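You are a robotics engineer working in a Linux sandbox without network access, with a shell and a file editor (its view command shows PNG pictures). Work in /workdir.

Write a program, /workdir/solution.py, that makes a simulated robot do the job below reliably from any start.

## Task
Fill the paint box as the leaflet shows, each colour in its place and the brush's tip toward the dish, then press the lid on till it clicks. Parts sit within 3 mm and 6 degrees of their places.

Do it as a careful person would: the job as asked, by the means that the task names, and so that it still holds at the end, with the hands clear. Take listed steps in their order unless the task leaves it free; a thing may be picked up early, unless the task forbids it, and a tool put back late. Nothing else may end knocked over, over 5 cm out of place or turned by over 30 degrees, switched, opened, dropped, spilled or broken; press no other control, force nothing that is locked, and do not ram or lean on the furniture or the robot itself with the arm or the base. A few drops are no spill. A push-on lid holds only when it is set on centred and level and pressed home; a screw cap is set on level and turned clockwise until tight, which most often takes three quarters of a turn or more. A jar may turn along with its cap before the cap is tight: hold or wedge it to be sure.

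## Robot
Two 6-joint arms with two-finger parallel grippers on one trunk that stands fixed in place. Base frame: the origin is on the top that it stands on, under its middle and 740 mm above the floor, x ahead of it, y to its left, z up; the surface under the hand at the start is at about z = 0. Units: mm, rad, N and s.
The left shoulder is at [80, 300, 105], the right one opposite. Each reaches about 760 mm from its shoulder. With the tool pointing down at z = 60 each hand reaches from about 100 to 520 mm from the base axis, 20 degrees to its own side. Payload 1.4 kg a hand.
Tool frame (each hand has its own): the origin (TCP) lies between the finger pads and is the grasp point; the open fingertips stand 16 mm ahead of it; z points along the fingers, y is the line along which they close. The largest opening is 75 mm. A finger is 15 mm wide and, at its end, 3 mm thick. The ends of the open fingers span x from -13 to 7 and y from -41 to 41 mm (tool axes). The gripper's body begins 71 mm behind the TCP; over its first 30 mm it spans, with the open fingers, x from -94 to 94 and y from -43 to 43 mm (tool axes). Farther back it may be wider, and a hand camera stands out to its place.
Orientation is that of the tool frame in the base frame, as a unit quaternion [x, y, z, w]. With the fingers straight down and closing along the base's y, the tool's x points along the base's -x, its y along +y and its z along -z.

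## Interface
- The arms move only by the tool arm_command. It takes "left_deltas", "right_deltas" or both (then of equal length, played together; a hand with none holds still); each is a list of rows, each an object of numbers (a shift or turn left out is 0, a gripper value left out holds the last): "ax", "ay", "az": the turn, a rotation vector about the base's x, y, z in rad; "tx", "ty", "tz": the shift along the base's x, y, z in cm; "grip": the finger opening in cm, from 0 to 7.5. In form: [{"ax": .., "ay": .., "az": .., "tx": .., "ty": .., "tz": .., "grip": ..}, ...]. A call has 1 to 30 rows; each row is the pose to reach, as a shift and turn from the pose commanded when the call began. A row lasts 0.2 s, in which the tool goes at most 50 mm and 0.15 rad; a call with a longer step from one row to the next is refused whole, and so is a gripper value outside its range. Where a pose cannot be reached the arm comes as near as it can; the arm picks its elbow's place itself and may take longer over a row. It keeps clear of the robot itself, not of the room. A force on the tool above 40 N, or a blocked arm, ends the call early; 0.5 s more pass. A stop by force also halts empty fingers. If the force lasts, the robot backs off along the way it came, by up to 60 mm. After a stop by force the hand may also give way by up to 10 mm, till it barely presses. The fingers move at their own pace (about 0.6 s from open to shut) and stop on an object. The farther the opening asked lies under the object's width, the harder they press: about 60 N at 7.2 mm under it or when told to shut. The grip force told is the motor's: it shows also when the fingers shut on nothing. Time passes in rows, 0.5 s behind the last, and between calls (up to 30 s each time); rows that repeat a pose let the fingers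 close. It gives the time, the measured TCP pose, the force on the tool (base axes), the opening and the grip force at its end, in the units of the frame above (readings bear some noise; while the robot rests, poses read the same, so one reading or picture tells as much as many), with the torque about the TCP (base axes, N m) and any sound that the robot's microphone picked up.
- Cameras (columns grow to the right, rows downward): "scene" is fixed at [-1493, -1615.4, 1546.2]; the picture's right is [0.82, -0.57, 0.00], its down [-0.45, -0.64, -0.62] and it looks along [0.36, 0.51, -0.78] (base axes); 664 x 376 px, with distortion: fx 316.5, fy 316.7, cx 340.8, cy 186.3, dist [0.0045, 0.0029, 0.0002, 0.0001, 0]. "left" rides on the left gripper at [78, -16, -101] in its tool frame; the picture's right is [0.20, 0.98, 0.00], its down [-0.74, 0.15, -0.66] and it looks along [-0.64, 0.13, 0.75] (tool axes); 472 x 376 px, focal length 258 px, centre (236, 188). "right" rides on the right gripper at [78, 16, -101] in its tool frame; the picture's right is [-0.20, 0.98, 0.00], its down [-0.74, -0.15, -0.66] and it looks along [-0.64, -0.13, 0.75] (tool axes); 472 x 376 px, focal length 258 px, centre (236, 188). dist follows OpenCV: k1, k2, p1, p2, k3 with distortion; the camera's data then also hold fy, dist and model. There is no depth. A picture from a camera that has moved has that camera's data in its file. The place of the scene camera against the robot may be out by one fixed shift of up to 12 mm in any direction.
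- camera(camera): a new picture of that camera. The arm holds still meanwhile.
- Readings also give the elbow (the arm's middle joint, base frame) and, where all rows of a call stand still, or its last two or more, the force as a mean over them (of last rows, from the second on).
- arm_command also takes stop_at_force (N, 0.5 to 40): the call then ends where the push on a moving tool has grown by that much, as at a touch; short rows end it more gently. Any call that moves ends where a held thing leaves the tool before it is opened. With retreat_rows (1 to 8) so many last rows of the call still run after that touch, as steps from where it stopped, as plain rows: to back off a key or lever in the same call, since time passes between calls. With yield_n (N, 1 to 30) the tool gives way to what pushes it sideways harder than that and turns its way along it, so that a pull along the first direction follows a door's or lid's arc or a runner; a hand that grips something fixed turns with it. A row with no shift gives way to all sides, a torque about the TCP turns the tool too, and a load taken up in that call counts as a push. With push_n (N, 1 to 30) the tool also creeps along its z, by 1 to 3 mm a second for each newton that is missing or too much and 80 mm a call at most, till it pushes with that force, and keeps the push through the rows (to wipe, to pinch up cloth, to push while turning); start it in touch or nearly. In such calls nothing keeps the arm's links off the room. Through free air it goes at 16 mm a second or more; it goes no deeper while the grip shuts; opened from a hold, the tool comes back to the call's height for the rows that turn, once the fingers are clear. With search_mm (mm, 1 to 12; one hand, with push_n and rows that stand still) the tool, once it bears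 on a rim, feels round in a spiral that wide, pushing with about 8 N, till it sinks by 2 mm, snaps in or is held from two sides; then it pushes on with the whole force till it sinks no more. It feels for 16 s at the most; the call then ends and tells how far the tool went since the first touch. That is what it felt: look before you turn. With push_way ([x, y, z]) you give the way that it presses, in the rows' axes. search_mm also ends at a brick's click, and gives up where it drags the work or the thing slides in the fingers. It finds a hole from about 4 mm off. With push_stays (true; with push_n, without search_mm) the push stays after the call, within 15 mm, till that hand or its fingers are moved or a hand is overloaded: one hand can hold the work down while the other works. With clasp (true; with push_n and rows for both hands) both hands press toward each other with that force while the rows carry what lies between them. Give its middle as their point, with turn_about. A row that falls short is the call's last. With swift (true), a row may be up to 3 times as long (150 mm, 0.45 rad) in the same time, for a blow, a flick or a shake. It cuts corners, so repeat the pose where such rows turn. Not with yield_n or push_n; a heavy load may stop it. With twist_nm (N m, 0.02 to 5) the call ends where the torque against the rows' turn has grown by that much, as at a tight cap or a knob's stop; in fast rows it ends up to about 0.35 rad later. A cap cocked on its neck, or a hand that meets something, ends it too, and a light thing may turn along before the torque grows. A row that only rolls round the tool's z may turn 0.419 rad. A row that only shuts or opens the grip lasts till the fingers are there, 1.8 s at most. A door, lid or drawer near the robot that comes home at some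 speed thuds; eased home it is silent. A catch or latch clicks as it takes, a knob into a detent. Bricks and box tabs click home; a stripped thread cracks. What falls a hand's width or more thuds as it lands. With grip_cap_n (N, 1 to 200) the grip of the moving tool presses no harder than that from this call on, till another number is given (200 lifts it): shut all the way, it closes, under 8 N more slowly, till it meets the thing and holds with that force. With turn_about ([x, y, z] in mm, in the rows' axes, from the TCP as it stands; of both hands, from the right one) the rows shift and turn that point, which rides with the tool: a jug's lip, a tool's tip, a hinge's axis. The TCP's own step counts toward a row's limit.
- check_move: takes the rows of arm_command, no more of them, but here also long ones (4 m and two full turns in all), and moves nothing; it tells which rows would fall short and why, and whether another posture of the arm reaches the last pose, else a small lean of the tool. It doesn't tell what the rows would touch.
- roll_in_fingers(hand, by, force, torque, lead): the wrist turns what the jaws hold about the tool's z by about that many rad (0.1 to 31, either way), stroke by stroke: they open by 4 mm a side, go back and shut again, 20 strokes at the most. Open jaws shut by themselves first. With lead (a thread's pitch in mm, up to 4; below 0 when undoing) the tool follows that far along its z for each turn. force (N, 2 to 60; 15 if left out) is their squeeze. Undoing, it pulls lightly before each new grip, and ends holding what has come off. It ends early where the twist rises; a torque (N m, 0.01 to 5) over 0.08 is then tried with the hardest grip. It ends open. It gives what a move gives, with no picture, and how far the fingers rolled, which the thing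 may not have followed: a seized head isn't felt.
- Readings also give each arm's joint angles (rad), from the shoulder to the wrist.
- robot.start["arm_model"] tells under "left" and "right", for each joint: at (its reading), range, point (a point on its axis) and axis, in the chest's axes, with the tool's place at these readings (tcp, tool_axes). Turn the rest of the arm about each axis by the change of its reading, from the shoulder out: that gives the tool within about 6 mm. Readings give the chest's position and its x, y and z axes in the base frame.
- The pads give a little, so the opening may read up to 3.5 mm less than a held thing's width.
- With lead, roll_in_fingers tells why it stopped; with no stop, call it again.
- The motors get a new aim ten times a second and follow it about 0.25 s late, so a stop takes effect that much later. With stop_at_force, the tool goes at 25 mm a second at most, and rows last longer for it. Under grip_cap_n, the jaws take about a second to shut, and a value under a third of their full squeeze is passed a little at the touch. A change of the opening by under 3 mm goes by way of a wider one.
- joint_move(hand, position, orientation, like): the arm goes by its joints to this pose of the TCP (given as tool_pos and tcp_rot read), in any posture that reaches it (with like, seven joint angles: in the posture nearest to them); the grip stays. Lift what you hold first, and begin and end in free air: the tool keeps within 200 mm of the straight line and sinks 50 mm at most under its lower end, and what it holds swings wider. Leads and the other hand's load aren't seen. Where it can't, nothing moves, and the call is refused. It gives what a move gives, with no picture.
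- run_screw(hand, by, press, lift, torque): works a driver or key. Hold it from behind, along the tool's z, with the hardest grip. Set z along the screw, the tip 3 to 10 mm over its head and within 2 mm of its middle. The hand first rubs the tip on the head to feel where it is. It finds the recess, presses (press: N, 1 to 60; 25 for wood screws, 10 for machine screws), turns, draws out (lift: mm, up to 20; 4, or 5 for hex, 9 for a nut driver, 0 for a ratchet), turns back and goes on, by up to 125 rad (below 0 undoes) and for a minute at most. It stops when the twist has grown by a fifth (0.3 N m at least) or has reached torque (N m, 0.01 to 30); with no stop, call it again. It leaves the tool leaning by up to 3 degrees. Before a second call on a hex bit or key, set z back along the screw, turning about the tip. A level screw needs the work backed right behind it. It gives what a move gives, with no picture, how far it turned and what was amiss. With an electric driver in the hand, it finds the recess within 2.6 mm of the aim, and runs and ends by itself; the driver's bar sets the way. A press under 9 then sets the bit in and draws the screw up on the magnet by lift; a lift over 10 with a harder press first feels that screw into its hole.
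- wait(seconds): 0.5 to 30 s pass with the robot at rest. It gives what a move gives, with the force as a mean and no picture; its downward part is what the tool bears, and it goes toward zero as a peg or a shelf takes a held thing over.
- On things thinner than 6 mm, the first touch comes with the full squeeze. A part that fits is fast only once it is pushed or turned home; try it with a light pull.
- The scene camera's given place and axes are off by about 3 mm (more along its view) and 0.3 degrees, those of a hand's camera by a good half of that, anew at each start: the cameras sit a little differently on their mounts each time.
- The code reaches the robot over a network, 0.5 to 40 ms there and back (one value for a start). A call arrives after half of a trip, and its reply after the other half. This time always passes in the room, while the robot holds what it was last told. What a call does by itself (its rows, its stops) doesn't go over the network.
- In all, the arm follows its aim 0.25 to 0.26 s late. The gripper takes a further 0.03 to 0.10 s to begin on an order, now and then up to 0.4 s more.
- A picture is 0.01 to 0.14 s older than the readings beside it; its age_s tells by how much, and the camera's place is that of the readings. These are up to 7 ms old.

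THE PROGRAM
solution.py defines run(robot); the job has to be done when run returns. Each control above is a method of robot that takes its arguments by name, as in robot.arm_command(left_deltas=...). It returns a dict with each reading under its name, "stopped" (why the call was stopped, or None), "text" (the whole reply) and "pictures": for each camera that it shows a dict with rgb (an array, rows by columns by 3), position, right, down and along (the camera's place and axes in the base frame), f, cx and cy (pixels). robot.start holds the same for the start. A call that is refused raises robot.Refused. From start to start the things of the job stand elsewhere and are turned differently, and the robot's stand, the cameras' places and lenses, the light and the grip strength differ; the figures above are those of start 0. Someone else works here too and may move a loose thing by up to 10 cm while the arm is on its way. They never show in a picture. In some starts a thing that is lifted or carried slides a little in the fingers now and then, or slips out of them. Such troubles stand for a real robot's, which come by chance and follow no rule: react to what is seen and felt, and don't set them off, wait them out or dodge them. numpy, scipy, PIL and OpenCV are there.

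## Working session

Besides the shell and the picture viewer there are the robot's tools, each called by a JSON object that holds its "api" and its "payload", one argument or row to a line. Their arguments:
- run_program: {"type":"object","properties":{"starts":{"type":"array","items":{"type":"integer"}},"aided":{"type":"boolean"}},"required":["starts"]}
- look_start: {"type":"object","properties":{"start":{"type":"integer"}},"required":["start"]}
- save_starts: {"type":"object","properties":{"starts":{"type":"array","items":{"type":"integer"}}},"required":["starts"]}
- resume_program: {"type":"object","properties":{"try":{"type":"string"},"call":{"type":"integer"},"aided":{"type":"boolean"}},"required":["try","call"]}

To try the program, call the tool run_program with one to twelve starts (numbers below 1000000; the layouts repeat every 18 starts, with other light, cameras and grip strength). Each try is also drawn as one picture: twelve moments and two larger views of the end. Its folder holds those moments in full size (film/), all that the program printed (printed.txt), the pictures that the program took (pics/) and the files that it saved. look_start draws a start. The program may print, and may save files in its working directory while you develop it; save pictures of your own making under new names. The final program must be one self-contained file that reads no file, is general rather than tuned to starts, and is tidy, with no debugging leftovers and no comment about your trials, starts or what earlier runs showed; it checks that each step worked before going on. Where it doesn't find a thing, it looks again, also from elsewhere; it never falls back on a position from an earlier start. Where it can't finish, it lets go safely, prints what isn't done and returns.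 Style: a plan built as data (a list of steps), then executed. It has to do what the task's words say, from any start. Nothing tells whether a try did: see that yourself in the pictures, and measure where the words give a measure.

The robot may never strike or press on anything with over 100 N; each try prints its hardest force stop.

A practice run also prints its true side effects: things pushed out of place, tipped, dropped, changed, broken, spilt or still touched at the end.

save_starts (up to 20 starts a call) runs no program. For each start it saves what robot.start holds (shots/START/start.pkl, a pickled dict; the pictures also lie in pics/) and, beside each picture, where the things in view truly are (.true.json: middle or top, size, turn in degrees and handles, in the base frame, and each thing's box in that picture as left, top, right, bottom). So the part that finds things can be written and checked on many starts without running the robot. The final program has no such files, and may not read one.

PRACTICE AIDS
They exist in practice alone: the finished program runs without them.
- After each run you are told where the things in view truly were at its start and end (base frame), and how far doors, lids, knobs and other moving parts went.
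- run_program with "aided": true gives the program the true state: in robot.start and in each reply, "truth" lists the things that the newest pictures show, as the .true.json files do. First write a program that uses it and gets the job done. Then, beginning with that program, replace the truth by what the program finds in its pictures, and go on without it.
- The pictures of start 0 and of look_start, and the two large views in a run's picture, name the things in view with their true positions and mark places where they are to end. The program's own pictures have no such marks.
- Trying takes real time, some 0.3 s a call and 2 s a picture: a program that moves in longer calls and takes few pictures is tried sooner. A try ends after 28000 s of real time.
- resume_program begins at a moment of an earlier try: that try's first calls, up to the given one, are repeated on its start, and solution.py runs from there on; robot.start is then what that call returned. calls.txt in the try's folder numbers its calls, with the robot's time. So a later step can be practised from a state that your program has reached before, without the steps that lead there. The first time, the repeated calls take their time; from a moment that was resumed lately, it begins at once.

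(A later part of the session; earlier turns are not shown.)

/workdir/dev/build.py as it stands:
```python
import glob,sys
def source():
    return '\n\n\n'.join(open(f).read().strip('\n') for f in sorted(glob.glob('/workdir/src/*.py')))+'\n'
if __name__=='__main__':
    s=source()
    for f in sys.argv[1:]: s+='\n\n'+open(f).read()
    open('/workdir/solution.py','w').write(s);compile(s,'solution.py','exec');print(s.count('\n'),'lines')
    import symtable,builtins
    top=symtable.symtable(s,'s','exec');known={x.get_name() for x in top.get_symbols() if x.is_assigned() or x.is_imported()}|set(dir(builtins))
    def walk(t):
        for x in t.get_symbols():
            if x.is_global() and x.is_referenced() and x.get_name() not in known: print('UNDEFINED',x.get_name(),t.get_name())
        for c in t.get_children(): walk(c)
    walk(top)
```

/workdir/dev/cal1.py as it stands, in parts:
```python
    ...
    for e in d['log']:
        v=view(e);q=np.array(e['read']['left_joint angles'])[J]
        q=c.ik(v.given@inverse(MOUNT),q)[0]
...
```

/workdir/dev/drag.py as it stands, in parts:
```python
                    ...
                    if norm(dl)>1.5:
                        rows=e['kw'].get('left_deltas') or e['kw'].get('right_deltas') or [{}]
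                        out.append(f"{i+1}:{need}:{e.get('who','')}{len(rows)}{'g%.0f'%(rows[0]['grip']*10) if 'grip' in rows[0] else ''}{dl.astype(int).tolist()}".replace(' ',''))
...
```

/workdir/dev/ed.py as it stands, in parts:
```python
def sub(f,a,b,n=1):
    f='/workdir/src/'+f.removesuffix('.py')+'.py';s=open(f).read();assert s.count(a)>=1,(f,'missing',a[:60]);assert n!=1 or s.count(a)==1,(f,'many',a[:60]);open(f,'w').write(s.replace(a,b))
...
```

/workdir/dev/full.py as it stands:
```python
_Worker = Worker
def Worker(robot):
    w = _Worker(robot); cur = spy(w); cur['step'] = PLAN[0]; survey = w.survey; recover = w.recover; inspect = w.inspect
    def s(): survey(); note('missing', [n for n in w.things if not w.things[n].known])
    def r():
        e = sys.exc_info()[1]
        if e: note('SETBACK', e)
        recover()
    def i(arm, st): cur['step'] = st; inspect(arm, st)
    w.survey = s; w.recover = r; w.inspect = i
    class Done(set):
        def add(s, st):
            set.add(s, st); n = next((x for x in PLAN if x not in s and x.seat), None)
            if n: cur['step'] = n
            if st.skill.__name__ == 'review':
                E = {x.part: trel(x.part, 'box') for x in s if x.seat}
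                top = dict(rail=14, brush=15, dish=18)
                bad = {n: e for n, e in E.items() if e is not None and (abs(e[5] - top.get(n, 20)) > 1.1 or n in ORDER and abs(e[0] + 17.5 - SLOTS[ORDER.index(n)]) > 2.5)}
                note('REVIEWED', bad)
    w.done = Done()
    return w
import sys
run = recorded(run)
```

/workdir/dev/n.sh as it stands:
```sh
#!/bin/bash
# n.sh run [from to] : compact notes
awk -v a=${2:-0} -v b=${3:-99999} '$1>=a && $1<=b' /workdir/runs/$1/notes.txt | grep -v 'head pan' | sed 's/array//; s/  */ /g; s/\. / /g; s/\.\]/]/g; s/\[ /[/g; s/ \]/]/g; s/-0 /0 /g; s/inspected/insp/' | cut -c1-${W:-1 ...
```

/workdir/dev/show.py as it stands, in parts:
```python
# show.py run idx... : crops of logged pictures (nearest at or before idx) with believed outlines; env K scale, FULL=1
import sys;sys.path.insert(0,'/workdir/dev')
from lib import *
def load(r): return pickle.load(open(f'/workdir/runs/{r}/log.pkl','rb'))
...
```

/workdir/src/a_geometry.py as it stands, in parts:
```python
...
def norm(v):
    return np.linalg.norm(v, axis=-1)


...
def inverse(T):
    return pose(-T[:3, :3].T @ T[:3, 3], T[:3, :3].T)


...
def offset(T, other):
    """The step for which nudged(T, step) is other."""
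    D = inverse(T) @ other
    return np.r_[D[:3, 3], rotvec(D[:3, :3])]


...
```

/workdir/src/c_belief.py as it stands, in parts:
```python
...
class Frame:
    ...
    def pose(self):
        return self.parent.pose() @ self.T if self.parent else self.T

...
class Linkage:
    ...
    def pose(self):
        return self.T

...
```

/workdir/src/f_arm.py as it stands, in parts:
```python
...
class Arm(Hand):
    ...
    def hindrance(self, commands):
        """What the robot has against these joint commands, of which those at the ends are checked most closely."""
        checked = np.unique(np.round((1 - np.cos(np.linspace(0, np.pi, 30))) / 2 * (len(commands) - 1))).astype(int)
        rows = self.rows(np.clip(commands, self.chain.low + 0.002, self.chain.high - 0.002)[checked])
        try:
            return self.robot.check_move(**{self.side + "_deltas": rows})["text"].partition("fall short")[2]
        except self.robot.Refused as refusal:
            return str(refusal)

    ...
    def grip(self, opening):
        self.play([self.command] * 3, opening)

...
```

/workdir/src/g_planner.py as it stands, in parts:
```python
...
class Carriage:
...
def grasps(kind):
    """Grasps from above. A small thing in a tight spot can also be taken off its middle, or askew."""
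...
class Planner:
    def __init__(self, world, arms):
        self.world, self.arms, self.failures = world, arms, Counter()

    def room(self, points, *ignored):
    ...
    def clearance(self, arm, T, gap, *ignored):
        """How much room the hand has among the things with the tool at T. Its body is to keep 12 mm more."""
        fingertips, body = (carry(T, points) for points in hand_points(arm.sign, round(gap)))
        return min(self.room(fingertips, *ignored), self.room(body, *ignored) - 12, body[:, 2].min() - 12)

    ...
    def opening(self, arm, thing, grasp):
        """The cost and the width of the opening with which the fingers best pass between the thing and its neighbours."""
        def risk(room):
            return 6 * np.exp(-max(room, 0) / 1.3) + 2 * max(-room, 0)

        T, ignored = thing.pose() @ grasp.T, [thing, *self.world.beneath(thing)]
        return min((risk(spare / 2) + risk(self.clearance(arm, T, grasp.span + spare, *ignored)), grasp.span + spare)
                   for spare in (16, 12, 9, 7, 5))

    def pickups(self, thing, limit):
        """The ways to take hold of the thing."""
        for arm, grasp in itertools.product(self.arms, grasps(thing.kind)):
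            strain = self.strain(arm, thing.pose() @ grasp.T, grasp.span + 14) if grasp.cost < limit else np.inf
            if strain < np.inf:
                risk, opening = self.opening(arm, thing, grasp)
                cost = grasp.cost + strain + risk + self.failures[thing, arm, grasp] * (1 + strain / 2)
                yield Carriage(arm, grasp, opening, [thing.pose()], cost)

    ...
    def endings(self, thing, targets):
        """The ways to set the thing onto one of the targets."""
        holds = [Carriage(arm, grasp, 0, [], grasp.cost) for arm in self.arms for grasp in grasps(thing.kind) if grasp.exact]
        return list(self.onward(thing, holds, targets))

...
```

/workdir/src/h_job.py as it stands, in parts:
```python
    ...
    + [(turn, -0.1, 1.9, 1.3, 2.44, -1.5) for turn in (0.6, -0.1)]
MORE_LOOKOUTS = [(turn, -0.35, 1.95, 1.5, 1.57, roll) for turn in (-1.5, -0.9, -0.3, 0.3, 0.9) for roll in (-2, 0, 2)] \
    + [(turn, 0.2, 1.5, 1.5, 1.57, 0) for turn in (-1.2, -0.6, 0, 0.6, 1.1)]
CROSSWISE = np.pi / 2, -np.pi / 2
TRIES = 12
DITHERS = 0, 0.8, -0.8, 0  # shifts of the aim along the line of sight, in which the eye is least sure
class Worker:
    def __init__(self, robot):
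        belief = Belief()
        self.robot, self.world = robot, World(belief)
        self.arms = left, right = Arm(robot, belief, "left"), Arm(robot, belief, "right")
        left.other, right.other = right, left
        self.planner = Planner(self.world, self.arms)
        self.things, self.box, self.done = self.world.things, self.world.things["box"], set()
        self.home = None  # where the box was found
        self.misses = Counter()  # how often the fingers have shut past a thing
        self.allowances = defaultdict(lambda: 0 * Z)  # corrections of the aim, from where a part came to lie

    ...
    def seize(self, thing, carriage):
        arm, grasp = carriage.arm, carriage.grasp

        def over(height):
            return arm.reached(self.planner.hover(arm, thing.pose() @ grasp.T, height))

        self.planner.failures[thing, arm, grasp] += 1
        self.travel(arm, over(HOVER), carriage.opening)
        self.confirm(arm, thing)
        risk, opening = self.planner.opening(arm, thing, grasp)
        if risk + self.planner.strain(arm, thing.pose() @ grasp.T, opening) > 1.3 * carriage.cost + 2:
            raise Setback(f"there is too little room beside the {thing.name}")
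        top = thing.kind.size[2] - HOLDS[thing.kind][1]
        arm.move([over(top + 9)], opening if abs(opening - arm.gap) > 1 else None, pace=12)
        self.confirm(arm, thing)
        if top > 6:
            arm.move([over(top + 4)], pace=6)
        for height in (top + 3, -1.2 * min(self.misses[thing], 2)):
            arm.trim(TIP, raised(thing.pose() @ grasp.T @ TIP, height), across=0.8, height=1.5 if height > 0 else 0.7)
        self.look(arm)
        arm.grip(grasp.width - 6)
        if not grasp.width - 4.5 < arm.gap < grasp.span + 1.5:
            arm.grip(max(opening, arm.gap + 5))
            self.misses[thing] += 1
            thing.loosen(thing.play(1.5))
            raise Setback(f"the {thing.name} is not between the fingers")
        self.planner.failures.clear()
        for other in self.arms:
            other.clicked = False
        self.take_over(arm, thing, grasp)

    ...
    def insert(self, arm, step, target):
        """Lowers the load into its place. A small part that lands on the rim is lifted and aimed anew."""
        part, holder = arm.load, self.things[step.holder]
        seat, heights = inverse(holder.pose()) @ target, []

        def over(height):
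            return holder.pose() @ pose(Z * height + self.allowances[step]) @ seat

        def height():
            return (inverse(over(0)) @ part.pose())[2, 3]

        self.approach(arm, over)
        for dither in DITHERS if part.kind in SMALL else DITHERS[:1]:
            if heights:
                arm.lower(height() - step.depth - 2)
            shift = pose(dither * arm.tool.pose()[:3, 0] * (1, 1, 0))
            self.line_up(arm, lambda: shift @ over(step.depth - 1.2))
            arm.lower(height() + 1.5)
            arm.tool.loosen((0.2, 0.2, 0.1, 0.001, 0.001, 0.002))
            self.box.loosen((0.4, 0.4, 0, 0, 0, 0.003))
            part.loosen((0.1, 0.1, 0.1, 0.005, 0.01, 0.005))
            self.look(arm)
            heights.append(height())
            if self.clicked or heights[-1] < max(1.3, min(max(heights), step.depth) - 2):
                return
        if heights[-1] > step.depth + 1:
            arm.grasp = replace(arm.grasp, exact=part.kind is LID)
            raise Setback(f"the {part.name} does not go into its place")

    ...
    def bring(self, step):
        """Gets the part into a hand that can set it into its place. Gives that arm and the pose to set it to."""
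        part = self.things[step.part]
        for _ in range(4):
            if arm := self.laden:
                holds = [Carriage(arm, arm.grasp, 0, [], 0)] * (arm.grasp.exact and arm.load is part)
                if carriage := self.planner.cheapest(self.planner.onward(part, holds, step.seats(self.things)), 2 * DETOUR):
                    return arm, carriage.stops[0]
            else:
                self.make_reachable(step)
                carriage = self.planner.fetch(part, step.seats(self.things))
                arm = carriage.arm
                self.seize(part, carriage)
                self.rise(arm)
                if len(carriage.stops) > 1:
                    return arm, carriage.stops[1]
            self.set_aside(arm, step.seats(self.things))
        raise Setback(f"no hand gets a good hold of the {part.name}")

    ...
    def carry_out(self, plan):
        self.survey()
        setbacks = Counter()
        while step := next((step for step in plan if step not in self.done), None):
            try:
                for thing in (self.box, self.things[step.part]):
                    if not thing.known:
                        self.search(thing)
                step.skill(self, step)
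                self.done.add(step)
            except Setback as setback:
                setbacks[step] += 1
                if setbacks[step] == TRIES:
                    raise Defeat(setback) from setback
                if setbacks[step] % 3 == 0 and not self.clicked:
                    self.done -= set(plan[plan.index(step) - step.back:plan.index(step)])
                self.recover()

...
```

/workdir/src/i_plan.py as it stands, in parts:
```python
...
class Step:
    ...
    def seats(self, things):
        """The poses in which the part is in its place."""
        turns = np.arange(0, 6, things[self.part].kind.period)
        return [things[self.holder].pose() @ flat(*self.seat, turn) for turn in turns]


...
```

View /tmp/a.png

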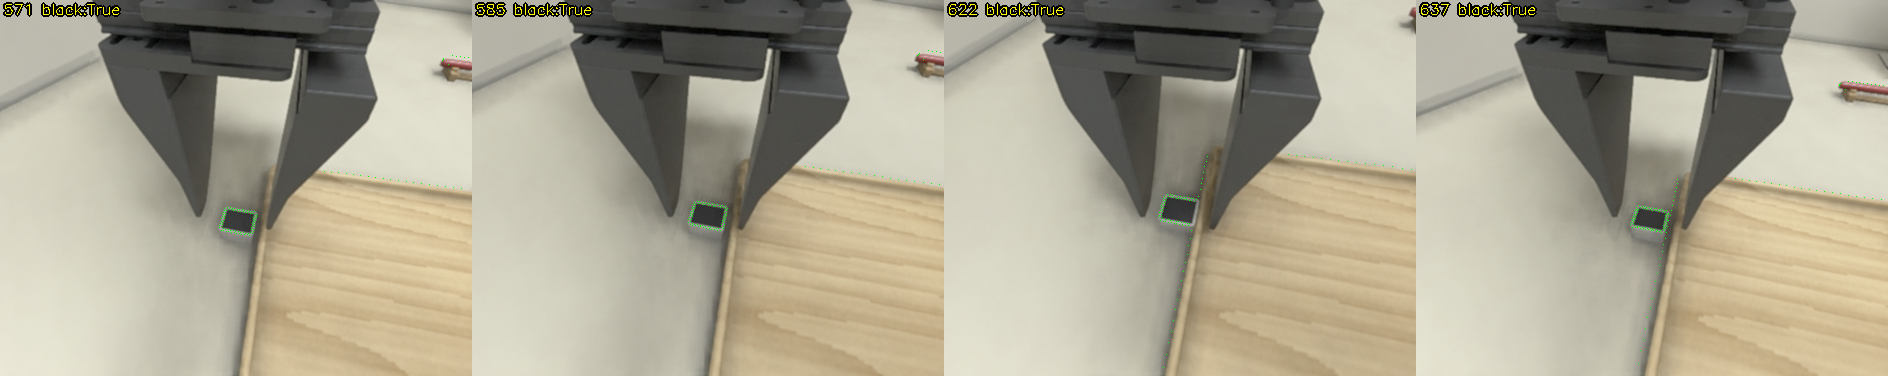

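```bash
cd /workdir && W=135 dev/n.sh 025_start48 735 790;  W=135 dev/n.sh 025_start48 900 1400; echo; W=135 dev/n.sh 025_start49 60 260; echo;  W=135 dev/n.sh 025_start36 120 190;  W=135 dev/n.sh 025_start36 690 760; echo; W=135 dev/n.sh 025_start37 690 760
```

```text
752 aimed B-B [-0.4 2.7 7.2 -0.6 -0.1 0.1]
754 down B-B [0 1.6 5.3 -2.1 -0.5 -0.2] F 12.8 [-30 -14 9 0 2 18]
754 SETBACK the brush does not go into its place
769 aside [334 292 0]
774 pick brush left direct cost 0.4 grasp 0.0 9 25.0 [334 292 0]
900 down B-- [-0.8 -0.2 1.4 -1.6 2.2 0.1] F 4.5 [99 -1 6 -1 3 21]
907 aimed B-D [1.7 0.8 6.2 -0.7 0.9 0]
909 down B-D [1.5 0.8 5.3 -0.8 1.1 0.1] F 8.0 [100 0 10 -1 2 24]
915 aimed B-D [1.1 0.9 5.8 -0.7 1.2 0.1]
917 down B-- [-0.9 -0.1 1.3 -1.7 2.5 0.1] F 7.8 [99 -1 6 -1 3 20]
925 insp BRD (0.0, ([-1.1, -0.3, -0.3, -0.2, 1.1, 0.1])) [99 -1 6 0 0 18]
930 REVIEWED {}
935 pick lid left direct cost 0.0 grasp 0.0 56 72.0 [424 200 -0]
973 aimed --L [0.8 1.5 5.5 -0.6 0.6 -0]
975 down --L [1.1 1.6 3.8 -1.4 0.2 -0.1] F 10.9 [2 1 10 0 1 32]
983 insp B-L (inf, ([0.5, 1.8, 4.1, -6.1, 0.4, -0.4])) [3 3 5 -1 6 36]
983 SETBACK the lid does not lie flat in its place
988 pick lid left RELAY cost 0.0 grasp 0.0 56 72.0 [244 235 11]
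1014 aside [338 241 -0]
1019 pick lid left direct cost 0.0 grasp 0.0 56 72.0 [338 241 -0]
1033 REPLY stopped in row 11 (left hand): the held thing left the tool; the commanded pose is now the measured one ['stopped in row 11 
1033 SETBACK the left arm was stopped on its way
1035 searching lid
1044 search lid True [309 248 8] [313.0, 262.0, 20.0]
1191 SETBACK no arm reaches the lid
1192 REPLY None ['left hand out of reach, approached as far as the arm can: row 1 (row 1: joint 4, 6 at its end (1 is at the shoulder);
1195 pick lid left RELAY cost 0.2 grasp 0.0 56 72.0 [309 248 8]
1219 aside [338 241 0]
1224 REVIEWED {}
1229 pick lid left direct cost 0.0 grasp 0.0 56 72.0 [337 241 0]
1284 aimed --L [0 2.6 6.8 -1 0.1 -0.1]
1286 down --L [0.2 0.4 1.2 -2.9 0.1 -0.1] F 6.0 [0 0 6 0 4 30]
1294 insp B-L (0.2, ([0 , -0.5, 0.1, 0 , 0 , -0.1])) [0 0 6 0 0 27]
1303 REPLY None ['heard: snap']

60 missing []
65 REVIEWED {}
70 pick rail left direct cost 0.0 grasp 0.0 26 42.0 [367 174 -0]
121 aimed BRR [0.9 0.4 5.4 -1 0.8 0.1]
123 down BRR [0.5 0.2 2.7 -1.4 -0.4 0.3] F 6.1 [-16.6 7.6 6 0 2 19]
131 insp BRR (3.8, ([1.6, 0.2, 1.8, 0.3, -1.1, 0.2])) [-16.6 7.6 6 0 1 18]
131 SETBACK the rail does not lie flat in its place
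138 pick rail left direct cost 0.0 grasp 0.0 26 42.0 [244 185 9]
148 REPLY stopped in row 11 (left hand): the held thing left the tool; the commanded pose is now the measured one ['stopped in row 11 (
148 SETBACK the left arm was stopped on its way
150 searching rail
154 search rail True [245 183 9] [257.0, 177.0, 12.0]
159 pick rail left direct cost 0.0 grasp 0.0 26 42.0 [245 183 9]
184 aimed BRR [-0.7 -1 6.9 0.3 -0.8 -0]
186 down BRR [1.5 0.1 2.7 0.9 -1.7 -0] F 5.0 [-17.6 7.8 6 0 1 18]
194 insp BRR (0.0, ([-0.1, 0 , -0.3, 0.3, 0.2, -0])) [-17.6 7.8 6 0 0 14]
199 pick yellow left direct cost 0.0 grasp 0.0 19 35.0 [217 563 0]
239 aimed BRY [1.1 1.5 7.4 -0.9 1.2 0.1]
241 down BR- [-0.8 -0.6 2.4 -2.5 2.9 0.1] F 7.6 [-104.7 7.3 12 0 3 24]
246 aimed BRY [0.8 1.6 7.8 -1.2 1.9 -0.1]
248 down BR- [-1.1 -0.4 2.5 -3 3.6 -0.2] F 7.0 [-105.4 8.6 12 0 3 24]
251 aimed BRY [2 1.6 7.3 -1.7 2.2 -0.2]
253 down BR- [0.4 -0.4 2.1 -3.1 3.4 -0.2] F 8.1 [-103.4 8 12 0 3 24]

127 search yellow True [130 307 -0] [135.0, 308.0, 6.0]
130 pick yellow left RELAY cost 13.3 grasp 5.2 19 40.72 [130 307 -0]
146 SETBACK the left hand came down on something
152 pick yellow left RELAY cost 13.0 grasp 7.5 16 30.61 [130 307 0]
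158 SETBACK the yellow is not where it was
161 searching yellow
165 search yellow True [130 306 0] [135.0, 308.0, 6.0]
168 pick yellow right RELAY cost 13.9 grasp 6.2 16 38.56 [130 306 0]
696 aimed B-- [1.8 -1.1 6.6 0.1 0.7 0]
698 down B-- [-0.6 0.5 2.2 1.5 2.8 0.2] F 9.3 [68.6 7.8 9 0 3 21]
706 aimed B-- [0.9 -1.3 6.6 0.2 1.4 0.1]
708 down B-- [-0.6 0.7 2.2 1.6 3.6 0.3] F 8.0 [68.6 7.8 9 0 4 21]
713 aimed BR- [2.5 -1.4 6.6 0.1 1.8 -0.2]
715 down B-- [2 -1.5 6.4 0.9 3.3 -0] F 12.4 [66.2 10.5 13 0 3 25]
717 aimed B-- [1.7 -1.5 7 0.9 3.4 -0]
719 down BR- [1.3 -1.6 7 2 5.2 0.1] F 12.1 [67.2 10.6 13 0 6 26]
719 SETBACK the black does not go into its place
734 aside [157 43 0]
739 pick black left direct cost 0.1 grasp 0.0 19 35.0 [157 43 0]
760 aimed B-B [0.6 -1.5 6.5 0.6 1.4 -0.1]

723 aimed B-B [-4.9 5.4 7.4 -0.9 1.4 -0.4]
725 down B-B [-4.8 5.4 7.1 -1.8 2.8 -0.2] F 11.8 [-34 -10.1 9 0 2 24]
725 SETBACK the brush does not go into its place
739 aside [190 51 0]
744 pick brush left direct cost 0.8 grasp 0.0 9 25.0 [190 51 0]
```

```bash
cd /workdir && cat > /tmp/q.py <<'E'
import sys;sys.path.insert(0,'/workdir/dev')
from show import *
d=load('025_start48')
for i in list(range(1028,1048))+[1190,1191,1192,1193,1194]:
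    e=d['log'][i];o=e['o']
    print(i+1,e['who'],e['name'],len(e['kw'].get('left_deltas',[])),o.get('left_joint angles'),o.get('left_finger_gap'),o['text'][:230].replace('\n',' ') if e['name']=='check_move' or i==1191 else '')
print(d['log'][1191]['o']['text'][:600])
E
python3 /tmp/q.py
```

```text
1029 snap<look<seize camera 0 None None 
1030 grip<seize arm_command 3 [0.314, 0.234, 0.0, 1.99, 0.988, 1.573, -1.26] 55.6 
1031 move<rise arm_command 11 [0.316, 0.176, 0.0, 1.876, 1.162, 1.573, -1.26] 55.6 
1032 hindrance<way<travel check_move 24 None None every row is in reach
1033 move<travel<approach arm_command 29 [0.234, 0.113, 0.0, 1.937, 1.154, 1.559, -0.485] 50.2 
1034 recover arm_command 3 [0.234, 0.113, 0.0, 1.937, 1.154, 1.56, -0.506] 50.2 
1035 recover arm_command 0 [0.234, 0.113, 0.0, 1.937, 1.154, 1.56, -0.506] 50.2 
1036 hindrance<can_work<search check_move 8 None None every row is in reach
1037 hindrance<way<travel check_move 22 None None every row is in reach
1038 move<travel<search arm_command 24 [0.288, -0.339, 0.0, 1.95, 1.485, 1.573, 1.941] 0.0 
1039 snap<search camera 0 None None 
1040 hindrance<can_work<search check_move 8 None None every row is in reach
1041 hindrance<way<travel check_move 24 None None every row is in reach
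1042 move<travel<search arm_command 30 [0.29, -0.351, 0.0, 1.95, 1.501, 1.567, -1.548] 0.0 
1043 move<travel<search arm_command 6 [0.291, -0.351, 0.0, 1.95, 1.501, 1.567, -2.046] 0.0 
1044 snap<search camera 0 None None 
1045 hindrance<can_work<<genexpr> check_move 9 None None left hand would fall short: row 1 (row 1: joint 6 at its end (1 is at the shoulder); short by 54.0 mm and 0.052 rad; another posture of the arm reaches the last pose)
1046 hindrance<can_work<<genexpr> check_move 9 None None left hand would fall short: row 1 (row 1: joint 6 at its end (1 is at the shoulder); short by 54.0 mm and 0.052 rad; another posture of the arm reaches the last pose)
1047 hindrance<can_work<<genexpr> check_move 9 None None left hand would fall short: row 1 (row 1: joint 6 at its end (1 is at the shoulder); short by 54.0 mm and 0.052 rad; another posture of the arm reaches the last pose)
1048 hindrance<can_work<<genexpr> check_move 9 None None left hand would fall short: row 1 (row 1: joint 6 at its end (1 is at the shoulder); short by 54.0 mm and 0.052 rad; another posture of the arm reaches the last pose)
1191 hindrance<can_work<<genexpr> check_move 0 None None right hand would fall short: row 7, 8, 9 (row 7: the arm would meet the other arm; short by 103.0 mm and 0.175 rad; no clear posture reaches the last pose from here; it does with the tool turned by [0.367, 0.314, 0.175] rad about 
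1192 recover arm_command 3 [0.293, -0.351, 0.0, 1.95, 1.501, 1.567, -2.047] 0.0 clock: 1283.8 left_tool_pos: [268.3, 277.3, 166.6] left_tcp_rot: [0.921, 0.39, 0.015, 0.015] left_wrist_force: [1.7, 0.4, -0.3] left_wrist_torque: [0.06, 0.0, 0.02] left_finger_gap: 0.0 left_finger_force: 38.0 left_joint angles: [
1193 hold_here<recover joint_move 0 [0.291, -0.351, 0.0, 1.95, 1.501, 1.567, -2.047] 0.0 
1194 recover arm_command 0 [0.291, -0.351, 0.0, 1.95, 1.501, 1.567, -2.047] 0.0 
1195 hindrance<can_work<<genexpr> check_move 9 None None every row is in reach
clock: 1283.8
left_tool_pos: [268.3, 277.3, 166.6]
left_tcp_rot: [0.921, 0.39, 0.015, 0.015]
left_wrist_force: [1.7, 0.4, -0.3]
left_wrist_torque: [0.06, 0.0, 0.02]
left_finger_gap: 0.0
left_finger_force: 38.0
left_joint angles: [0.293, -0.351, 0.0, 1.95, 1.501, 1.567, -2.047]
left_elbow: [-6.5, 318.3, 352.7]
left hand out of reach, approached as far as the arm can: row 1 (row 1: joint 4, 6 at its end (1 is at the shoulder); short by 3.0 mm and 0.017 rad)
right_tool_pos: [188.3, -391.8, 142.7]
right_tcp_rot: [0.3, 0.954, -0.008, 0.021]
right_wrist_force: [-0.2, -1.0, -0.1]
right_wrist_torque: 
```

```bash
cd /workdir && cat dev/ed.py; cat > /tmp/q.py <<'E'
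import sys;sys.path.insert(0,'/workdir/dev')
from show import *
for r in ('025_start48','025_start53','025_start36'):
    d=load(r); print(d['start']['arm_model']['left']['range'])
E
python3 /tmp/q.py; cat src/b_shapes.py | head -125
```

```text
def sub(f,a,b,n=1):
    f='/workdir/src/'+f.removesuffix('.py')+'.py';s=open(f).read();assert s.count(a)>=1,(f,'missing',a[:60]);assert n!=1 or s.count(a)==1,(f,'many',a[:60]);open(f,'w').write(s.replace(a,b))
def cut(f,a,z,b):
    """replace from the start of a up to (not including) z; z=None: to the end"""
    f='/workdir/src/'+f.removesuffix('.py')+'.py';s=open(f).read();assert s.count(a)==1,(f,s.count(a),a[:60]);i=s.index(a);j=len(s) if z is None else s.index(z,i+1);open(f,'w').write(s[:i]+b+s[j:])
def app(f,b): open('/workdir/src/'+f,'a').write(b)
[[-2.58309, 3.01942], [-1.53589, 2.05949], [0.0, 0.0], [0.03491, 3.05433], [-1.53589, 1.53589], [0.03491, 3.10669], [-2.05949, 2.05949]]
[[-2.58309, 3.01942], [-1.53589, 2.05949], [0.0, 0.0], [0.03491, 3.05433], [-1.53589, 1.53589], [0.03491, 3.10669], [-2.05949, 2.05949]]
[[-2.58309, 3.01942], [-1.53589, 2.05949], [0.0, 0.0], [0.03491, 3.05433], [-1.53589, 1.53589], [0.03491, 3.10669], [-2.05949, 2.05949]]
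# ---------------------------------------------------------------- what the things look like

# Colours as they appear where the table reads (180, 180, 180).
PAINTS = dict(yellow=(205, 182, 55), orange=(195, 112, 52), red=(160, 50, 52), pink=(198, 133, 178),
              purple=(98, 68, 155), blue=(50, 79, 162), teal=(46, 129, 147), green=(68, 124, 72),
              brown=(94, 65, 50), black=(40, 41, 46), grey=(112, 119, 135))
COLOURS = dict(PAINTS, pine=(140, 121, 95), table=(150, 150, 150), shade=(100, 99, 98))
GLARES = (0, 16, 36)  # white that a glossy surface may add


class Outline:
    """Points along a thing's edges.

    An edge is (start, end, the side that is brighter, the side from which it shows or zero).
    With a radius, the edges are those of a rod along x and turn to face the eye.
    """

    def __init__(self, edges, channel="grey", step=2.0, radius=0.0):
        counts = [int(min(norm(b - a) / step, 12 + norm(b - a) / 8)) + 2 for a, b, _, _ in edges]
        a, b, self.bright, self.shows = (np.repeat(column, counts, 0) for column in zip(*edges))
        self.points = a + (b - a) * np.concatenate([np.linspace(0, 1, n) for n in counts])[:, None]
        self.along, self.channel, self.radius = unit(b - a), channel, radius
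        self.at_once = len(self.points) - self.shows.any(1).sum() / 2

    def facing(self, eye):
        """The outline's frame in the thing's, for an eye at that place."""
        if not self.radius:
            return np.eye(4)
        axis = Z * self.radius
        return pose(axis, rot(X * np.arctan2(-eye[1], eye[2] - self.radius))) @ pose(-axis)


def edge(a, b, bright, shows=0 * Z, trim=0.0):
    a, b = np.array(a, float), np.array(b, float)
    return a + unit(b - a) * trim, b - unit(b - a) * trim, bright, shows


def border(x0, x1, y0, y1, z, bright, shows, trim=1.5):
    """A level rectangle's edges. bright and shows: 1 for the outside, -1 for the inside."""
    sides = ((x0, y0, x1, y0, -Y), (x0, y1, x1, y1, Y), (x0, y0, x0, y1, -X), (x1, y0, x1, y1, X))
    return [edge((a, b, z), (c, d, z), out * bright, out * shows, trim) for a, b, c, d, out in sides]


def rim(x, y, z, bright, shows, trim=1.5):
    return border(-x, x, -y, y, z, bright, shows, trim)


def dark_block(x, y, z, trim):
    return rim(x, y, 0, 1, 1, trim) + rim(x, y, z, 1, -1, trim)


def recess(x0, x1, y0, y1, top, floor):
    return border(x0, x1, y0, y1, top, 1, 0, 2) + border(x0, x1, y0, y1, floor, -1, -1, 3.5)


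def fingers(gap):
    """The outline of the fingers in the tool frame."""
    edges = []
    for side in (1, -1):
        corners = [(7, 22, -52), (7, 6.7, -14.5), (7, 1.5, 14.5), (7, 0, 14.5), (-7, 0, 14.5), (-27, 0, -15)]
        shoulder, knee, nail, tip, heel, back = (corners + Y * gap / 2) * (1, side, 1)
        edges += [edge(shoulder, knee, Y * side, trim=2), edge(knee, nail, Y * side, trim=2)]
        if gap > 30:
            edges += [edge(tip, heel, -Y * side, trim=2), edge(heel, back, -Y * side, trim=2)]
    return Outline(edges)


def patch(x, y, z, step):
    """Points that fill a level rectangle with these half sides."""
    return grid(np.linspace(-x, x, int(2 * x / step) + 2), np.linspace(-y, y, int(2 * y / step) + 2), [z])


def ring(x, y, z, step):
    points = patch(x, y, z, step)
    return points[(abs(points[:, 0]) == x) | (abs(points[:, 1]) == y)]


@dataclass(eq=False)
class Kind:
    """A kind of thing. Its origin is in the middle of its underside."""
    size: tuple
    outline: Outline
    marks: tuple = ()  # a colour, points that have it, points that lack it
    period: float = np.pi  # the turn after which it looks the same
    blur: tuple = (0.12, 0.4, 0.002)  # what a fit is off by: across the view, along it, in turn
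    held: Outline = None  # what still shows in the shade of the fingers


SLOTS = 19.0 * (np.arange(10) - 4.5)
SHEET = pose((0, -96, 0), rot(X * np.radians(60)))

BOX = Kind((242, 56, 10.8),
           Outline(dark_block(121, 28, 6.2, 6) + rim(117.95, 24.66, 10.8, -1, 1, 5)
                   + recess(-114.8, 79.65, -5.9, 20.9, 10.8, 6.8) + recess(83.4, 114.3, -20.5, 20.5, 10.8, 6.8)
                   + recess(-107, 46.8, -20.6, -9.8, 10.8, 6.8)),
           ("brown", np.r_[ring(117, 24, 9, 10), patch(12, 7, 9, 7) + (64, -15, 0)], ring(127, 34, 9, 15)), 2 * np.pi)
LID = Kind((242, 56, 20.5), Outline(dark_block(121, 28, 20.2, 6) + rim(45.3, 13.4, 20.8, -1, 0)),
           ("brown", ring(115, 22, 20, 15), np.r_[ring(129, 38, 20, 30), patch(38, 7, 20, 8)]))
RAIL = Kind((193, 26, 8),
            Outline(sum((recess(x - 8.35, x + 8.35, -9.8, 9.8, 8, 4) for x in SLOTS), [])
                    + rim(96.5, 13, 8, -1, 1) + rim(96.5, 13, 0, 1, 1)),
            ("steel", patch(91, 8, 8, 12), ring(103, 20, 8, 12)))
PAN = Kind((16, 19, 11), Outline(rim(6.93, 8.44, 10.8, 1, 0, 1.2) + rim(8.14, 9.65, 11, -1, 0), "white", 1.5),
           blur=(0.1, 1.3, 0.01), held=Outline(rim(6.8, 8.3, 10.8, 1, 1, 2) + 2 * rim(8, 9.5, 0.9, -1, 1, 2), "white", 1))
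DISH = Kind((30, 40, 12), Outline(rim(14.75, 19.7, 11.5, -1, 0, 3), "white"),
            ("china", ring(12, 17, 12, 6), ring(19, 24, 12, 6)), blur=(0.2, 3.0, 0.01),
            held=Outline(2 * rim(15, 20, 1.3, -1, 1, 3), "white", 1))
HANDLE = -22 * X  # the middle of the brush's handle
BRUSH = Kind((152, 9, 9),
             Outline([edge((-70, 4.22 * side, 4.5), (28, 4.22 * side, 4.5), Y * side) for side in (1, -1)]
                     + 4 * [edge((x, -1.2, z), (x, 1.2, z), X * side) for x, z, side in ((-77.3, 4.5, -1), (33.5, 7.5, 1))],
                     "unred", radius=4.5),
             ("lacquer", patch(51, 1, 13, 6) + HANDLE, ring(62, 11, 13, 8) + HANDLE), 2 * np.pi, (0.3, 3.0, 0.01))
TRAY = Kind((175, 135, 11), Outline(dark_block(87.5, 67.5, 9, 10), "cool"),
            ("pine", ring(78, 58, 8, 15), ring(95, 75, 8, 15)), blur=(0.8, 3.0, 0.02))
REST = Kind((88, 28, 12), None)
LEAFLET = Kind((420, 193, 265), None,  # known by the three brown lids in its lowest row
               ("brown", carry(SHEET, grid(np.add.outer((-185, -105, -52, 28, 81, 165), (0, 11, 22)).flat, [52], [0])),
                carry(SHEET, np.r_[grid((-203, -67, 67, 125, 145, 203), [52], [0]), grid(range(-180, 60, 30), [84], [0]),
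                                   grid(range(-50, 190, 30), [18], [0])])), 2 * np.pi)
```

```bash
cd /workdir && cat > /tmp/q.py <<'E'
import sys;sys.path.insert(0,'/workdir/dev')
from show import *
d=load('025_start53')
for i in list(range(310,328)):
    e=d['log'][i];o=e['o']
    print(i+1,e['who'],o.get('right_joint angles'),o.get('right_tool_pos'),o.get('right_finger_gap'))
E
python3 /tmp/q.py; cat dev/tplan.py | head -60
```

```text
311 snap<look<seize None None None
312 grip<seize [0.562, 0.724, 0.0, 1.215, 0.909, 1.436, -0.499] [463.4, -44.0, 28.3] 18.0
313 move<rise [0.562, 0.71, 0.0, 1.073, 1.07, 1.436, -0.499] [461.9, -45.3, 69.5] 17.9
314 hindrance<way<travel None None None
315 move<travel<approach [1.127, 1.068, 0.0, 0.375, 1.346, 1.456, -0.438] [288.2, 181.6, 82.7] 17.9
316 snap<confirm<approach None None None
317 move<approach<insert [1.11, 1.035, 0.0, 0.527, 1.232, 1.45, -0.447] [297.3, 180.7, 61.7] 17.9
318 snap<confirm<approach None None None
319 recover [1.11, 1.033, 0.0, 0.529, 1.229, 1.45, -0.447] [297.7, 181.6, 62.0] 17.9
320 recover [1.11, 1.035, 0.0, 0.552, 1.225, 1.449, -0.447] [295.8, 178.7, 54.8] 17.9
321 move<rise<recover [1.11, 0.948, 0.0, 0.611, 1.204, 1.45, -0.445] [295.1, 176.4, 83.3] 17.9
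322 hindrance<can_work<<genexpr> None None None
323 hindrance<way<travel None None None
324 move<travel<approach [1.115, 0.922, 0.0, 0.646, 1.171, 1.449, -0.449] [293.7, 179.7, 88.2] 17.9
325 snap<confirm<approach None None None
326 move<approach<insert [1.11, 1.018, 0.0, 0.572, 1.201, 1.442, -0.447] [296.4, 181.5, 58.8] 17.9
327 snap<confirm<approach None None None
328 recover [1.11, 1.018, 0.0, 0.572, 1.201, 1.442, -0.447] [296.5, 181.4, 58.8] 17.9
# offline: cheapest pickups per part from the true layouts (no self-collision check)
import sys;sys.path.insert(0,'/workdir/dev')
from show import *
LAY=pickle.load(open('/workdir/dev/lay.pkl','rb'));d=load('013_start1')
class R: start=d['start']
def world(s):
    w=Worker(R);L=LAY[s]
    for a in w.arms: a.hindrance=lambda *q:""
    for n,t in w.things.items():
        k=TRUE.get(n,'brush rest')
        if k in L: t.T=tpose(L[k]);t.known=True
    return w
def one(s):
    w=world(s);txt=f"{s} box {w.box.T[:2,3].round()} {np.degrees(yaw_of(w.box.T)):.0f}:"
    for st in PLAN:
        t=w.things[st.part]
        if st.skill is not Worker.put_in: continue
        if not t.known: txt+=f' ?{t.name}';continue
        try:
            c=w.planner.fetch(t,st.seats(w.things));r=w.planner.opening(c.arm,t,c.grasp)[0]
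            if c.cost>2.5 or r>1: txt+=f" {t.name}({t.T[0,3]:.0f},{t.T[1,3]:.0f},{t.T[2,3]:.0f}) {c.arm.side[0]}{'' if len(c.stops)>1 else '*'} {c.cost:.1f}/g{c.grasp.cost:.1f}/r{r:.1f};"
            elif len(c.stops)==1: txt+=' *'
        except Setback as e: txt+=f' [{e}]'
        t.assume(w.things[st.holder],flat(*st.seat),np.ones(6))
    return txt
if __name__=='__main__': print('\n'.join(pmap(one,range(18))))
```

```bash
cd /workdir && cat > /tmp/e.py <<'E'
import sys;sys.path.insert(0,'/workdir/dev')
from ed import *
sub('g_planner','''        self.world, self.arms, self.failures = world, arms, Counter()
''','''        self.world, self.arms = world, arms
        self.failures = []  # the carriages that have gone wrong in the present step

    def wariness(self, arm, grasp):
        """The cost of the failures with this grasp, or with the fingers on the same sides."""
        return sum((past.arm is arm and past.grasp is grasp) + (past.grasp.width == grasp.width) / 2 for past in self.failures)
''')
sub('g_planner','''        return min((risk(spare / 2) + risk(self.clearance(arm, T, grasp.span + spare, *ignored)), grasp.span + spare)
                   for spare in (16, 12, 9, 7, 5))
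''','''        spares = 5, 7, 9, 12, 16
        rooms = np.minimum.accumulate([self.clearance(arm, T, grasp.span + spare, *ignored) for spare in spares])
        return min((risk(spare / 2) + risk(room), grasp.span + spare) for spare, room in zip(spares, rooms))
''')
sub('g_planner','self.failures[thing, arm, grasp] * (1 + strain / 2)','self.wariness(arm, grasp) * (1 + strain / 2)')
sub('g_planner','''        holds = [Carriage(arm, grasp, 0, [], grasp.cost) for arm in self.arms for grasp in grasps(thing.kind) if grasp.exact]
''','''        holds = [Carriage(arm, grasp, 0, [], grasp.cost + self.wariness(arm, grasp))
                 for arm in self.arms for grasp in grasps(thing.kind) if grasp.exact]
''')
sub('h_job','''        self.planner.failures[thing, arm, grasp] += 1
''','''        self.carriage = carriage
''')
sub('h_job','''        self.planner.failures.clear()
        for other in self.arms:''','''        for other in self.arms:''')
sub('h_job','''            arm.grip(max(opening, arm.gap + 5))
            self.misses[thing] += 1
''','''            self.misses[thing] += arm.gap < grasp.width
            arm.grip(max(opening, arm.gap + 5))
''')
sub('h_job','''        self.home = None  # where the box was found
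''','''        self.home = None  # where the box was found
        self.carriage = None  # the latest one that was begun
''')
sub('h_job','''                holds = [Carriage(arm, arm.grasp, 0, [], 0)] * (arm.grasp.exact and arm.load is part)
''','''                hold = Carriage(arm, arm.grasp, 0, [], 2 * self.planner.wariness(arm, arm.grasp))
                holds = [hold] * (arm.grasp.exact and arm.load is part)
''')
sub('h_job','''        seat, heights = inverse(holder.pose()) @ target, []
''','''        target = min(step.seats(self.things), key=lambda seat: norm(offset(seat, target)[3:]))
        seat, heights = inverse(holder.pose()) @ target, []
''')
sub('h_job','''                self.done.add(step)
            except Setback as setback:
                setbacks[step] += 1
''','''                self.done.add(step)
                self.planner.failures, self.carriage = [], None
            except Setback as setback:
                self.planner.failures += filter(None, [self.carriage])
                setbacks[step] += 1
''')
sub('h_job','TRIES = 12','TRIES = 25')
sub('h_job','''[(turn, -0.35, 1.95, 1.5, 1.57, roll) for turn in (-1.5, -0.9, -0.3, 0.3, 0.9) for roll in (-2, 0, 2)]''','''[(turn, -0.3, 1.95, 1.45, 1.57, 1.9 * roll) for turn in (-1.5, -0.9, -0.3, 0.3, 0.9) for roll in (-1, 0, 1)]''')
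sub('h_job','(turn, 0.2, 1.5, 1.5, 1.57, 0)','(turn, 0.2, 1.5, 1.45, 1.57, 0)')
E
python3 /tmp/e.py && python3 dev/build.py dev/rec.py dev/full.py && grep -n "failures" src/*.py dev/*.py | grep -v "^src"; time python3 dev/dry.py 0 2 2>&1 | tail -8
```

```text
2011 lines
The paint box is filled and its lid has clicked shut.
2 289 calls 22 s
The paint box is filled and its lid has clicked shut.
0 293 calls 26 s
real	0m26.532s
user	0m48.093s
sys	0m0.471s
```

{"api": "run_program", "payload": {
  "starts": [40,41,44,45,46,47,53,69],
  "aided": true
}}

```text
start 40: the program ran to its end; ended at 1061 s after 914 calls; force stops 0; side effects: none; picture: runs/026_start40/film.png
truly, at the start (base frame, mm): paint box middle [254.0, 74.0, 5.0], turned -90.0 degrees; pan rail middle [313.0, 132.0, 4.0], turned -90.0 degrees; yellow paint pan middle [413.0, 466.0, 6.0], turned 125.0 degrees; pink paint pan middle [465.0, 88.0, 6.0], turned 15.0 degrees; teal paint pan middle [385.0, 196.0, 6.0], turned 33.0 degrees; black paint pan middle [362.0, 343.0, 6.0], turned -80.0 degrees; paint brush middle [440.0, 263.0, 13.0], turned -102.0 degrees; paint box lid middle [396.0, 44.0, 10.0], turned 85.0 degrees; brush rest middle [444.0, 284.0, 6.0], turned -102.0 degrees; paint pan tray middle [249.0, 340.0, 6.0], turned -90.0 degrees; paint pan tray middle [262.0, -166.0, 6.0], turned -81.0 degrees; paint box leaflet middle [593.0, 92.0, 133.0], turned -89.0 degrees
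truly, at the end (base frame, mm): paint box lid middle [254.0, 75.0, 15.0], turned 91.0 degrees; paint pan tray middle [249.0, 340.0, 6.0], turned -90.0 degrees; paint pan tray middle [262.0, -166.0, 6.0], turned -81.0 degrees; brush rest middle [444.0, 284.0, 6.0], turned -102.0 degrees
The paint box is filled and its lid has clicked shut.
calls 914 pics 176 cpu 68

start 41: the program ran to its end; ended at 1061 s after 910 calls; force stops 0; side effects: none; picture: runs/026_start41/film.png
truly, at the start (base frame, mm): paint box middle [294.0, 145.0, 5.0], turned -90.0 degrees; pan rail middle [381.0, 187.0, 4.0], turned -91.0 degrees; yellow paint pan middle [385.0, 511.0, 6.0], turned 148.0 degrees; purple paint pan middle [502.0, -104.0, 6.0], turned -95.0 degrees; black paint pan middle [427.0, 297.0, 6.0], turned 170.0 degrees; mixing dish middle [214.0, 123.0, 6.0], turned 155.0 degrees; paint brush middle [432.0, 400.0, 13.0], turned -75.0 degrees; paint box lid middle [466.0, 135.0, 10.0], turned -83.0 degrees; grey paint pan middle [326.0, 340.0, 10.0], turned -83.0 degrees; brush rest middle [426.0, 421.0, 6.0], turned -75.0 degrees; paint pan tray middle [299.0, 390.0, 6.0], turned -90.0 degrees; paint pan tray middle [299.0, -100.0, 6.0], turned -90.0 degrees; paint box leaflet middle [650.0, 256.0, 133.0], turned -91.0 degrees
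truly, at the end (base frame, mm): paint box middle [293.0, 146.0, 5.0], turned -90.0 degrees; paint box lid middle [293.0, 146.0, 15.0], turned -90.0 degrees; paint pan tray middle [299.0, 390.0, 6.0], turned -90.0 degrees; grey paint pan middle [326.0, 340.0, 10.0], turned -83.0 degrees; brush rest middle [426.0, 421.0, 6.0], turned -73.0 degrees; paint pan tray middle [299.0, -100.0, 6.0], turned -90.0 degrees
The paint box is filled and its lid has clicked shut.
calls 910 pics 181 cpu 56

start 44: the program ran to its end; ended at 1000 s after 850 calls; force stops 0; side effects: none; picture: runs/026_start44/film.png
truly, at the start (base frame, mm): paint box middle [320.0, 125.0, 5.0], turned -88.0 degrees; pan rail middle [218.0, 102.0, 4.0], turned 87.0 degrees; black paint pan middle [462.0, 321.0, 6.0], turned -175.0 degrees; paint brush middle [404.0, 380.0, 13.0], turned -88.0 degrees; paint box lid middle [462.0, 148.0, 10.0], turned 91.0 degrees; brush rest middle [403.0, 402.0, 6.0], turned -88.0 degrees; paint pan tray middle [259.0, 398.0, 6.0], turned -100.0 degrees; paint pan tray middle [259.0, -133.0, 6.0], turned -82.0 degrees; paint box leaflet middle [645.0, 136.0, 133.0], turned -92.0 degrees
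truly, at the end (base frame, mm): paint box middle [322.0, 124.0, 5.0], turned -88.0 degrees; paint box lid middle [322.0, 124.0, 15.0], turned 92.0 degrees; paint pan tray middle [259.0, 398.0, 6.0], turned -100.0 degrees; brush rest middle [403.0, 402.0, 6.0], turned -88.0 degrees; paint pan tray middle [259.0, -133.0, 6.0], turned -82.0 degrees
The paint box is filled and its lid has clicked shut.
calls 850 pics 167 cpu 48

start 45: the program ran to its end; ended at 1261 s after 1101 calls; force stops 0; side effects: none; picture: runs/026_start45/film.png
truly, at the start (base frame, mm): paint box middle [204.0, 119.0, 5.0], turned -35.0 degrees; pan rail middle [386.0, 180.0, 4.0], turned -86.0 degrees; blue paint pan middle [479.0, 468.0, 6.0], turned 8.0 degrees; brown paint pan middle [481.0, -152.0, 6.0], turned 32.0 degrees; paint brush middle [416.0, 373.0, 13.0], turned -104.0 degrees; paint box lid middle [467.0, 148.0, 10.0], turned -93.0 degrees; grey paint pan middle [326.0, 340.0, 10.0], turned -83.0 degrees; brush rest middle [422.0, 394.0, 6.0], turned -104.0 degrees; paint pan tray middle [299.0, 390.0, 6.0], turned -90.0 degrees; paint pan tray middle [341.0, -118.0, 6.0], turned -86.0 degrees; paint box leaflet middle [634.0, 176.0, 133.0], turned -91.0 degrees
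truly, at the end (base frame, mm): paint box lid middle [196.0, 123.0, 15.0], turned 146.0 degrees; paint pan tray middle [299.0, 390.0, 6.0], turned -90.0 degrees; paint pan tray middle [341.0, -118.0, 6.0], turned -86.0 degrees
The paint box is filled and its lid has clicked shut.
calls 1100 pics 210 cpu 55

start 46: the program ran to its end; ended at 925 s after 800 calls; force stops 1, the hardest at 40 N; side effects: none; picture: runs/026_start46/film.png
truly, at the start (base frame, mm): paint box middle [199.0, 104.0, 5.0], turned -89.0 degrees; pan rail middle [273.0, 97.0, 4.0], turned -90.0 degrees; paint brush middle [306.0, 304.0, 13.0], turned -95.0 degrees; paint box lid middle [384.0, 96.0, 10.0], turned -96.0 degrees; brush rest middle [308.0, 326.0, 6.0], turned -95.0 degrees; paint pan tray middle [199.0, 340.0, 6.0], turned -90.0 degrees; paint box leaflet middle [543.0, 95.0, 133.0], turned -90.0 degrees; paint pan tray middle [199.0, -150.0, 6.0], turned -90.0 degrees
truly, at the end (base frame, mm): paint box lid middle [198.0, 109.0, 15.0], turned -89.0 degrees; paint pan tray middle [199.0, 340.0, 6.0], turned -90.0 degrees; brush rest middle [308.0, 326.0, 6.0], turned -95.0 degrees; paint pan tray middle [199.0, -150.0, 6.0], turned -90.0 degrees
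The paint box is filled and its lid has clicked shut.
calls 800 pics 165 cpu 52

start 47: the program ran to its end; ended at 1216 s after 1025 calls; force stops 0; side effects: none; picture: runs/026_start47/film.png
truly, at the start (base frame, mm): paint box middle [200.0, 37.0, 5.0], turned 161.0 degrees; pan rail middle [373.0, 119.0, 4.0], turned -93.0 degrees; yellow paint pan middle [493.0, 257.0, 6.0], turned 128.0 degrees; orange paint pan middle [429.0, -171.0, 6.0], turned -101.0 degrees; red paint pan middle [386.0, 377.0, 6.0], turned 99.0 degrees; pink paint pan middle [485.0, -141.0, 6.0], turned -76.0 degrees; black paint pan middle [505.0, 184.0, 6.0], turned 95.0 degrees; paint brush middle [447.0, 316.0, 13.0], turned -83.0 degrees; paint box lid middle [443.0, 98.0, 10.0], turned -88.0 degrees; brush rest middle [444.0, 338.0, 6.0], turned -83.0 degrees; paint pan tray middle [299.0, -150.0, 6.0], turned -90.0 degrees; paint pan tray middle [222.0, 371.0, 6.0], turned -64.0 degrees; paint box leaflet middle [650.0, 112.0, 133.0], turned -91.0 degrees
truly, at the end (base frame, mm): paint box middle [197.0, 38.0, 5.0], turned 160.0 degrees; paint box lid middle [197.0, 38.0, 15.0], turned -20.0 degrees; paint pan tray middle [222.0, 371.0, 6.0], turned -64.0 degrees; brush rest middle [446.0, 338.0, 6.0], turned -83.0 degrees; paint pan tray middle [299.0, -150.0, 6.0], turned -90.0 degrees
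The paint box is filled and its lid has clicked shut.
calls 1025 pics 200 cpu 59

start 53: the program ran to its end; ended at 1040 s after 916 calls; force stops 0; side effects: none; picture: runs/026_start53/film.png
truly, at the start (base frame, mm): paint box middle [294.0, 145.0, 5.0], turned -90.0 degrees; pan rail middle [363.0, 136.0, 4.0], turned -91.0 degrees; blue paint pan middle [398.0, 272.0, 6.0], turned -155.0 degrees; teal paint pan middle [512.0, 154.0, 6.0], turned -99.0 degrees; green paint pan middle [436.0, -116.0, 6.0], turned 75.0 degrees; paint brush middle [442.0, 380.0, 13.0], turned -102.0 degrees; paint box lid middle [459.0, 145.0, 10.0], turned -90.0 degrees; grey paint pan middle [326.0, 340.0, 10.0], turned -83.0 degrees; brush rest middle [446.0, 401.0, 6.0], turned -102.0 degrees; paint pan tray middle [299.0, 390.0, 6.0], turned -90.0 degrees; paint pan tray middle [294.0, -129.0, 6.0], turned -86.0 degrees; paint box leaflet middle [637.0, 114.0, 133.0], turned -91.0 degrees
truly, at the end (base frame, mm): paint box middle [293.0, 146.0, 5.0], turned -90.0 degrees; paint box lid middle [293.0, 146.0, 15.0], turned 90.0 degrees; paint pan tray middle [299.0, 390.0, 6.0], turned -90.0 degrees; grey paint pan middle [326.0, 340.0, 10.0], turned -83.0 degrees; brush rest middle [446.0, 401.0, 6.0], turned -102.0 degrees; paint pan tray middle [294.0, -129.0, 6.0], turned -86.0 degrees
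The paint box is filled and its lid has clicked shut.
calls 916 pics 183 cpu 56

start 69: the program ran to its end; ended at 1102 s after 957 calls; force stops 0; side effects: none; picture: runs/026_start69/film.png
truly, at the start (base frame, mm): paint box middle [310.0, 226.0, 5.0], turned -88.0 degrees; pan rail middle [379.0, 260.0, 4.0], turned -90.0 degrees; blue paint pan middle [406.0, 350.0, 6.0], turned 160.0 degrees; teal paint pan middle [424.0, 523.0, 6.0], turned 173.0 degrees; mixing dish middle [462.0, -57.0, 6.0], turned 157.0 degrees; paint brush middle [473.0, 410.0, 13.0], turned -82.0 degrees; paint box lid middle [450.0, 185.0, 10.0], turned -97.0 degrees; brush rest middle [470.0, 432.0, 6.0], turned -82.0 degrees; paint box leaflet middle [617.0, 198.0, 133.0], turned -89.0 degrees; paint pan tray middle [187.0, 499.0, 6.0], turned -75.0 degrees; paint pan tray middle [272.0, -26.0, 6.0], turned -71.0 degrees
truly, at the end (base frame, mm): paint box middle [305.0, 229.0, 5.0], turned -88.0 degrees; paint box lid middle [305.0, 229.0, 15.0], turned 92.0 degrees; paint pan tray middle [187.0, 499.0, 6.0], turned -75.0 degrees; brush rest middle [470.0, 432.0, 6.0], turned -82.0 degrees; paint pan tray middle [272.0, -26.0, 6.0], turned -71.0 degrees
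The paint box is filled and its lid has clicked shut.
calls 957 pics 191 cpu 54
```

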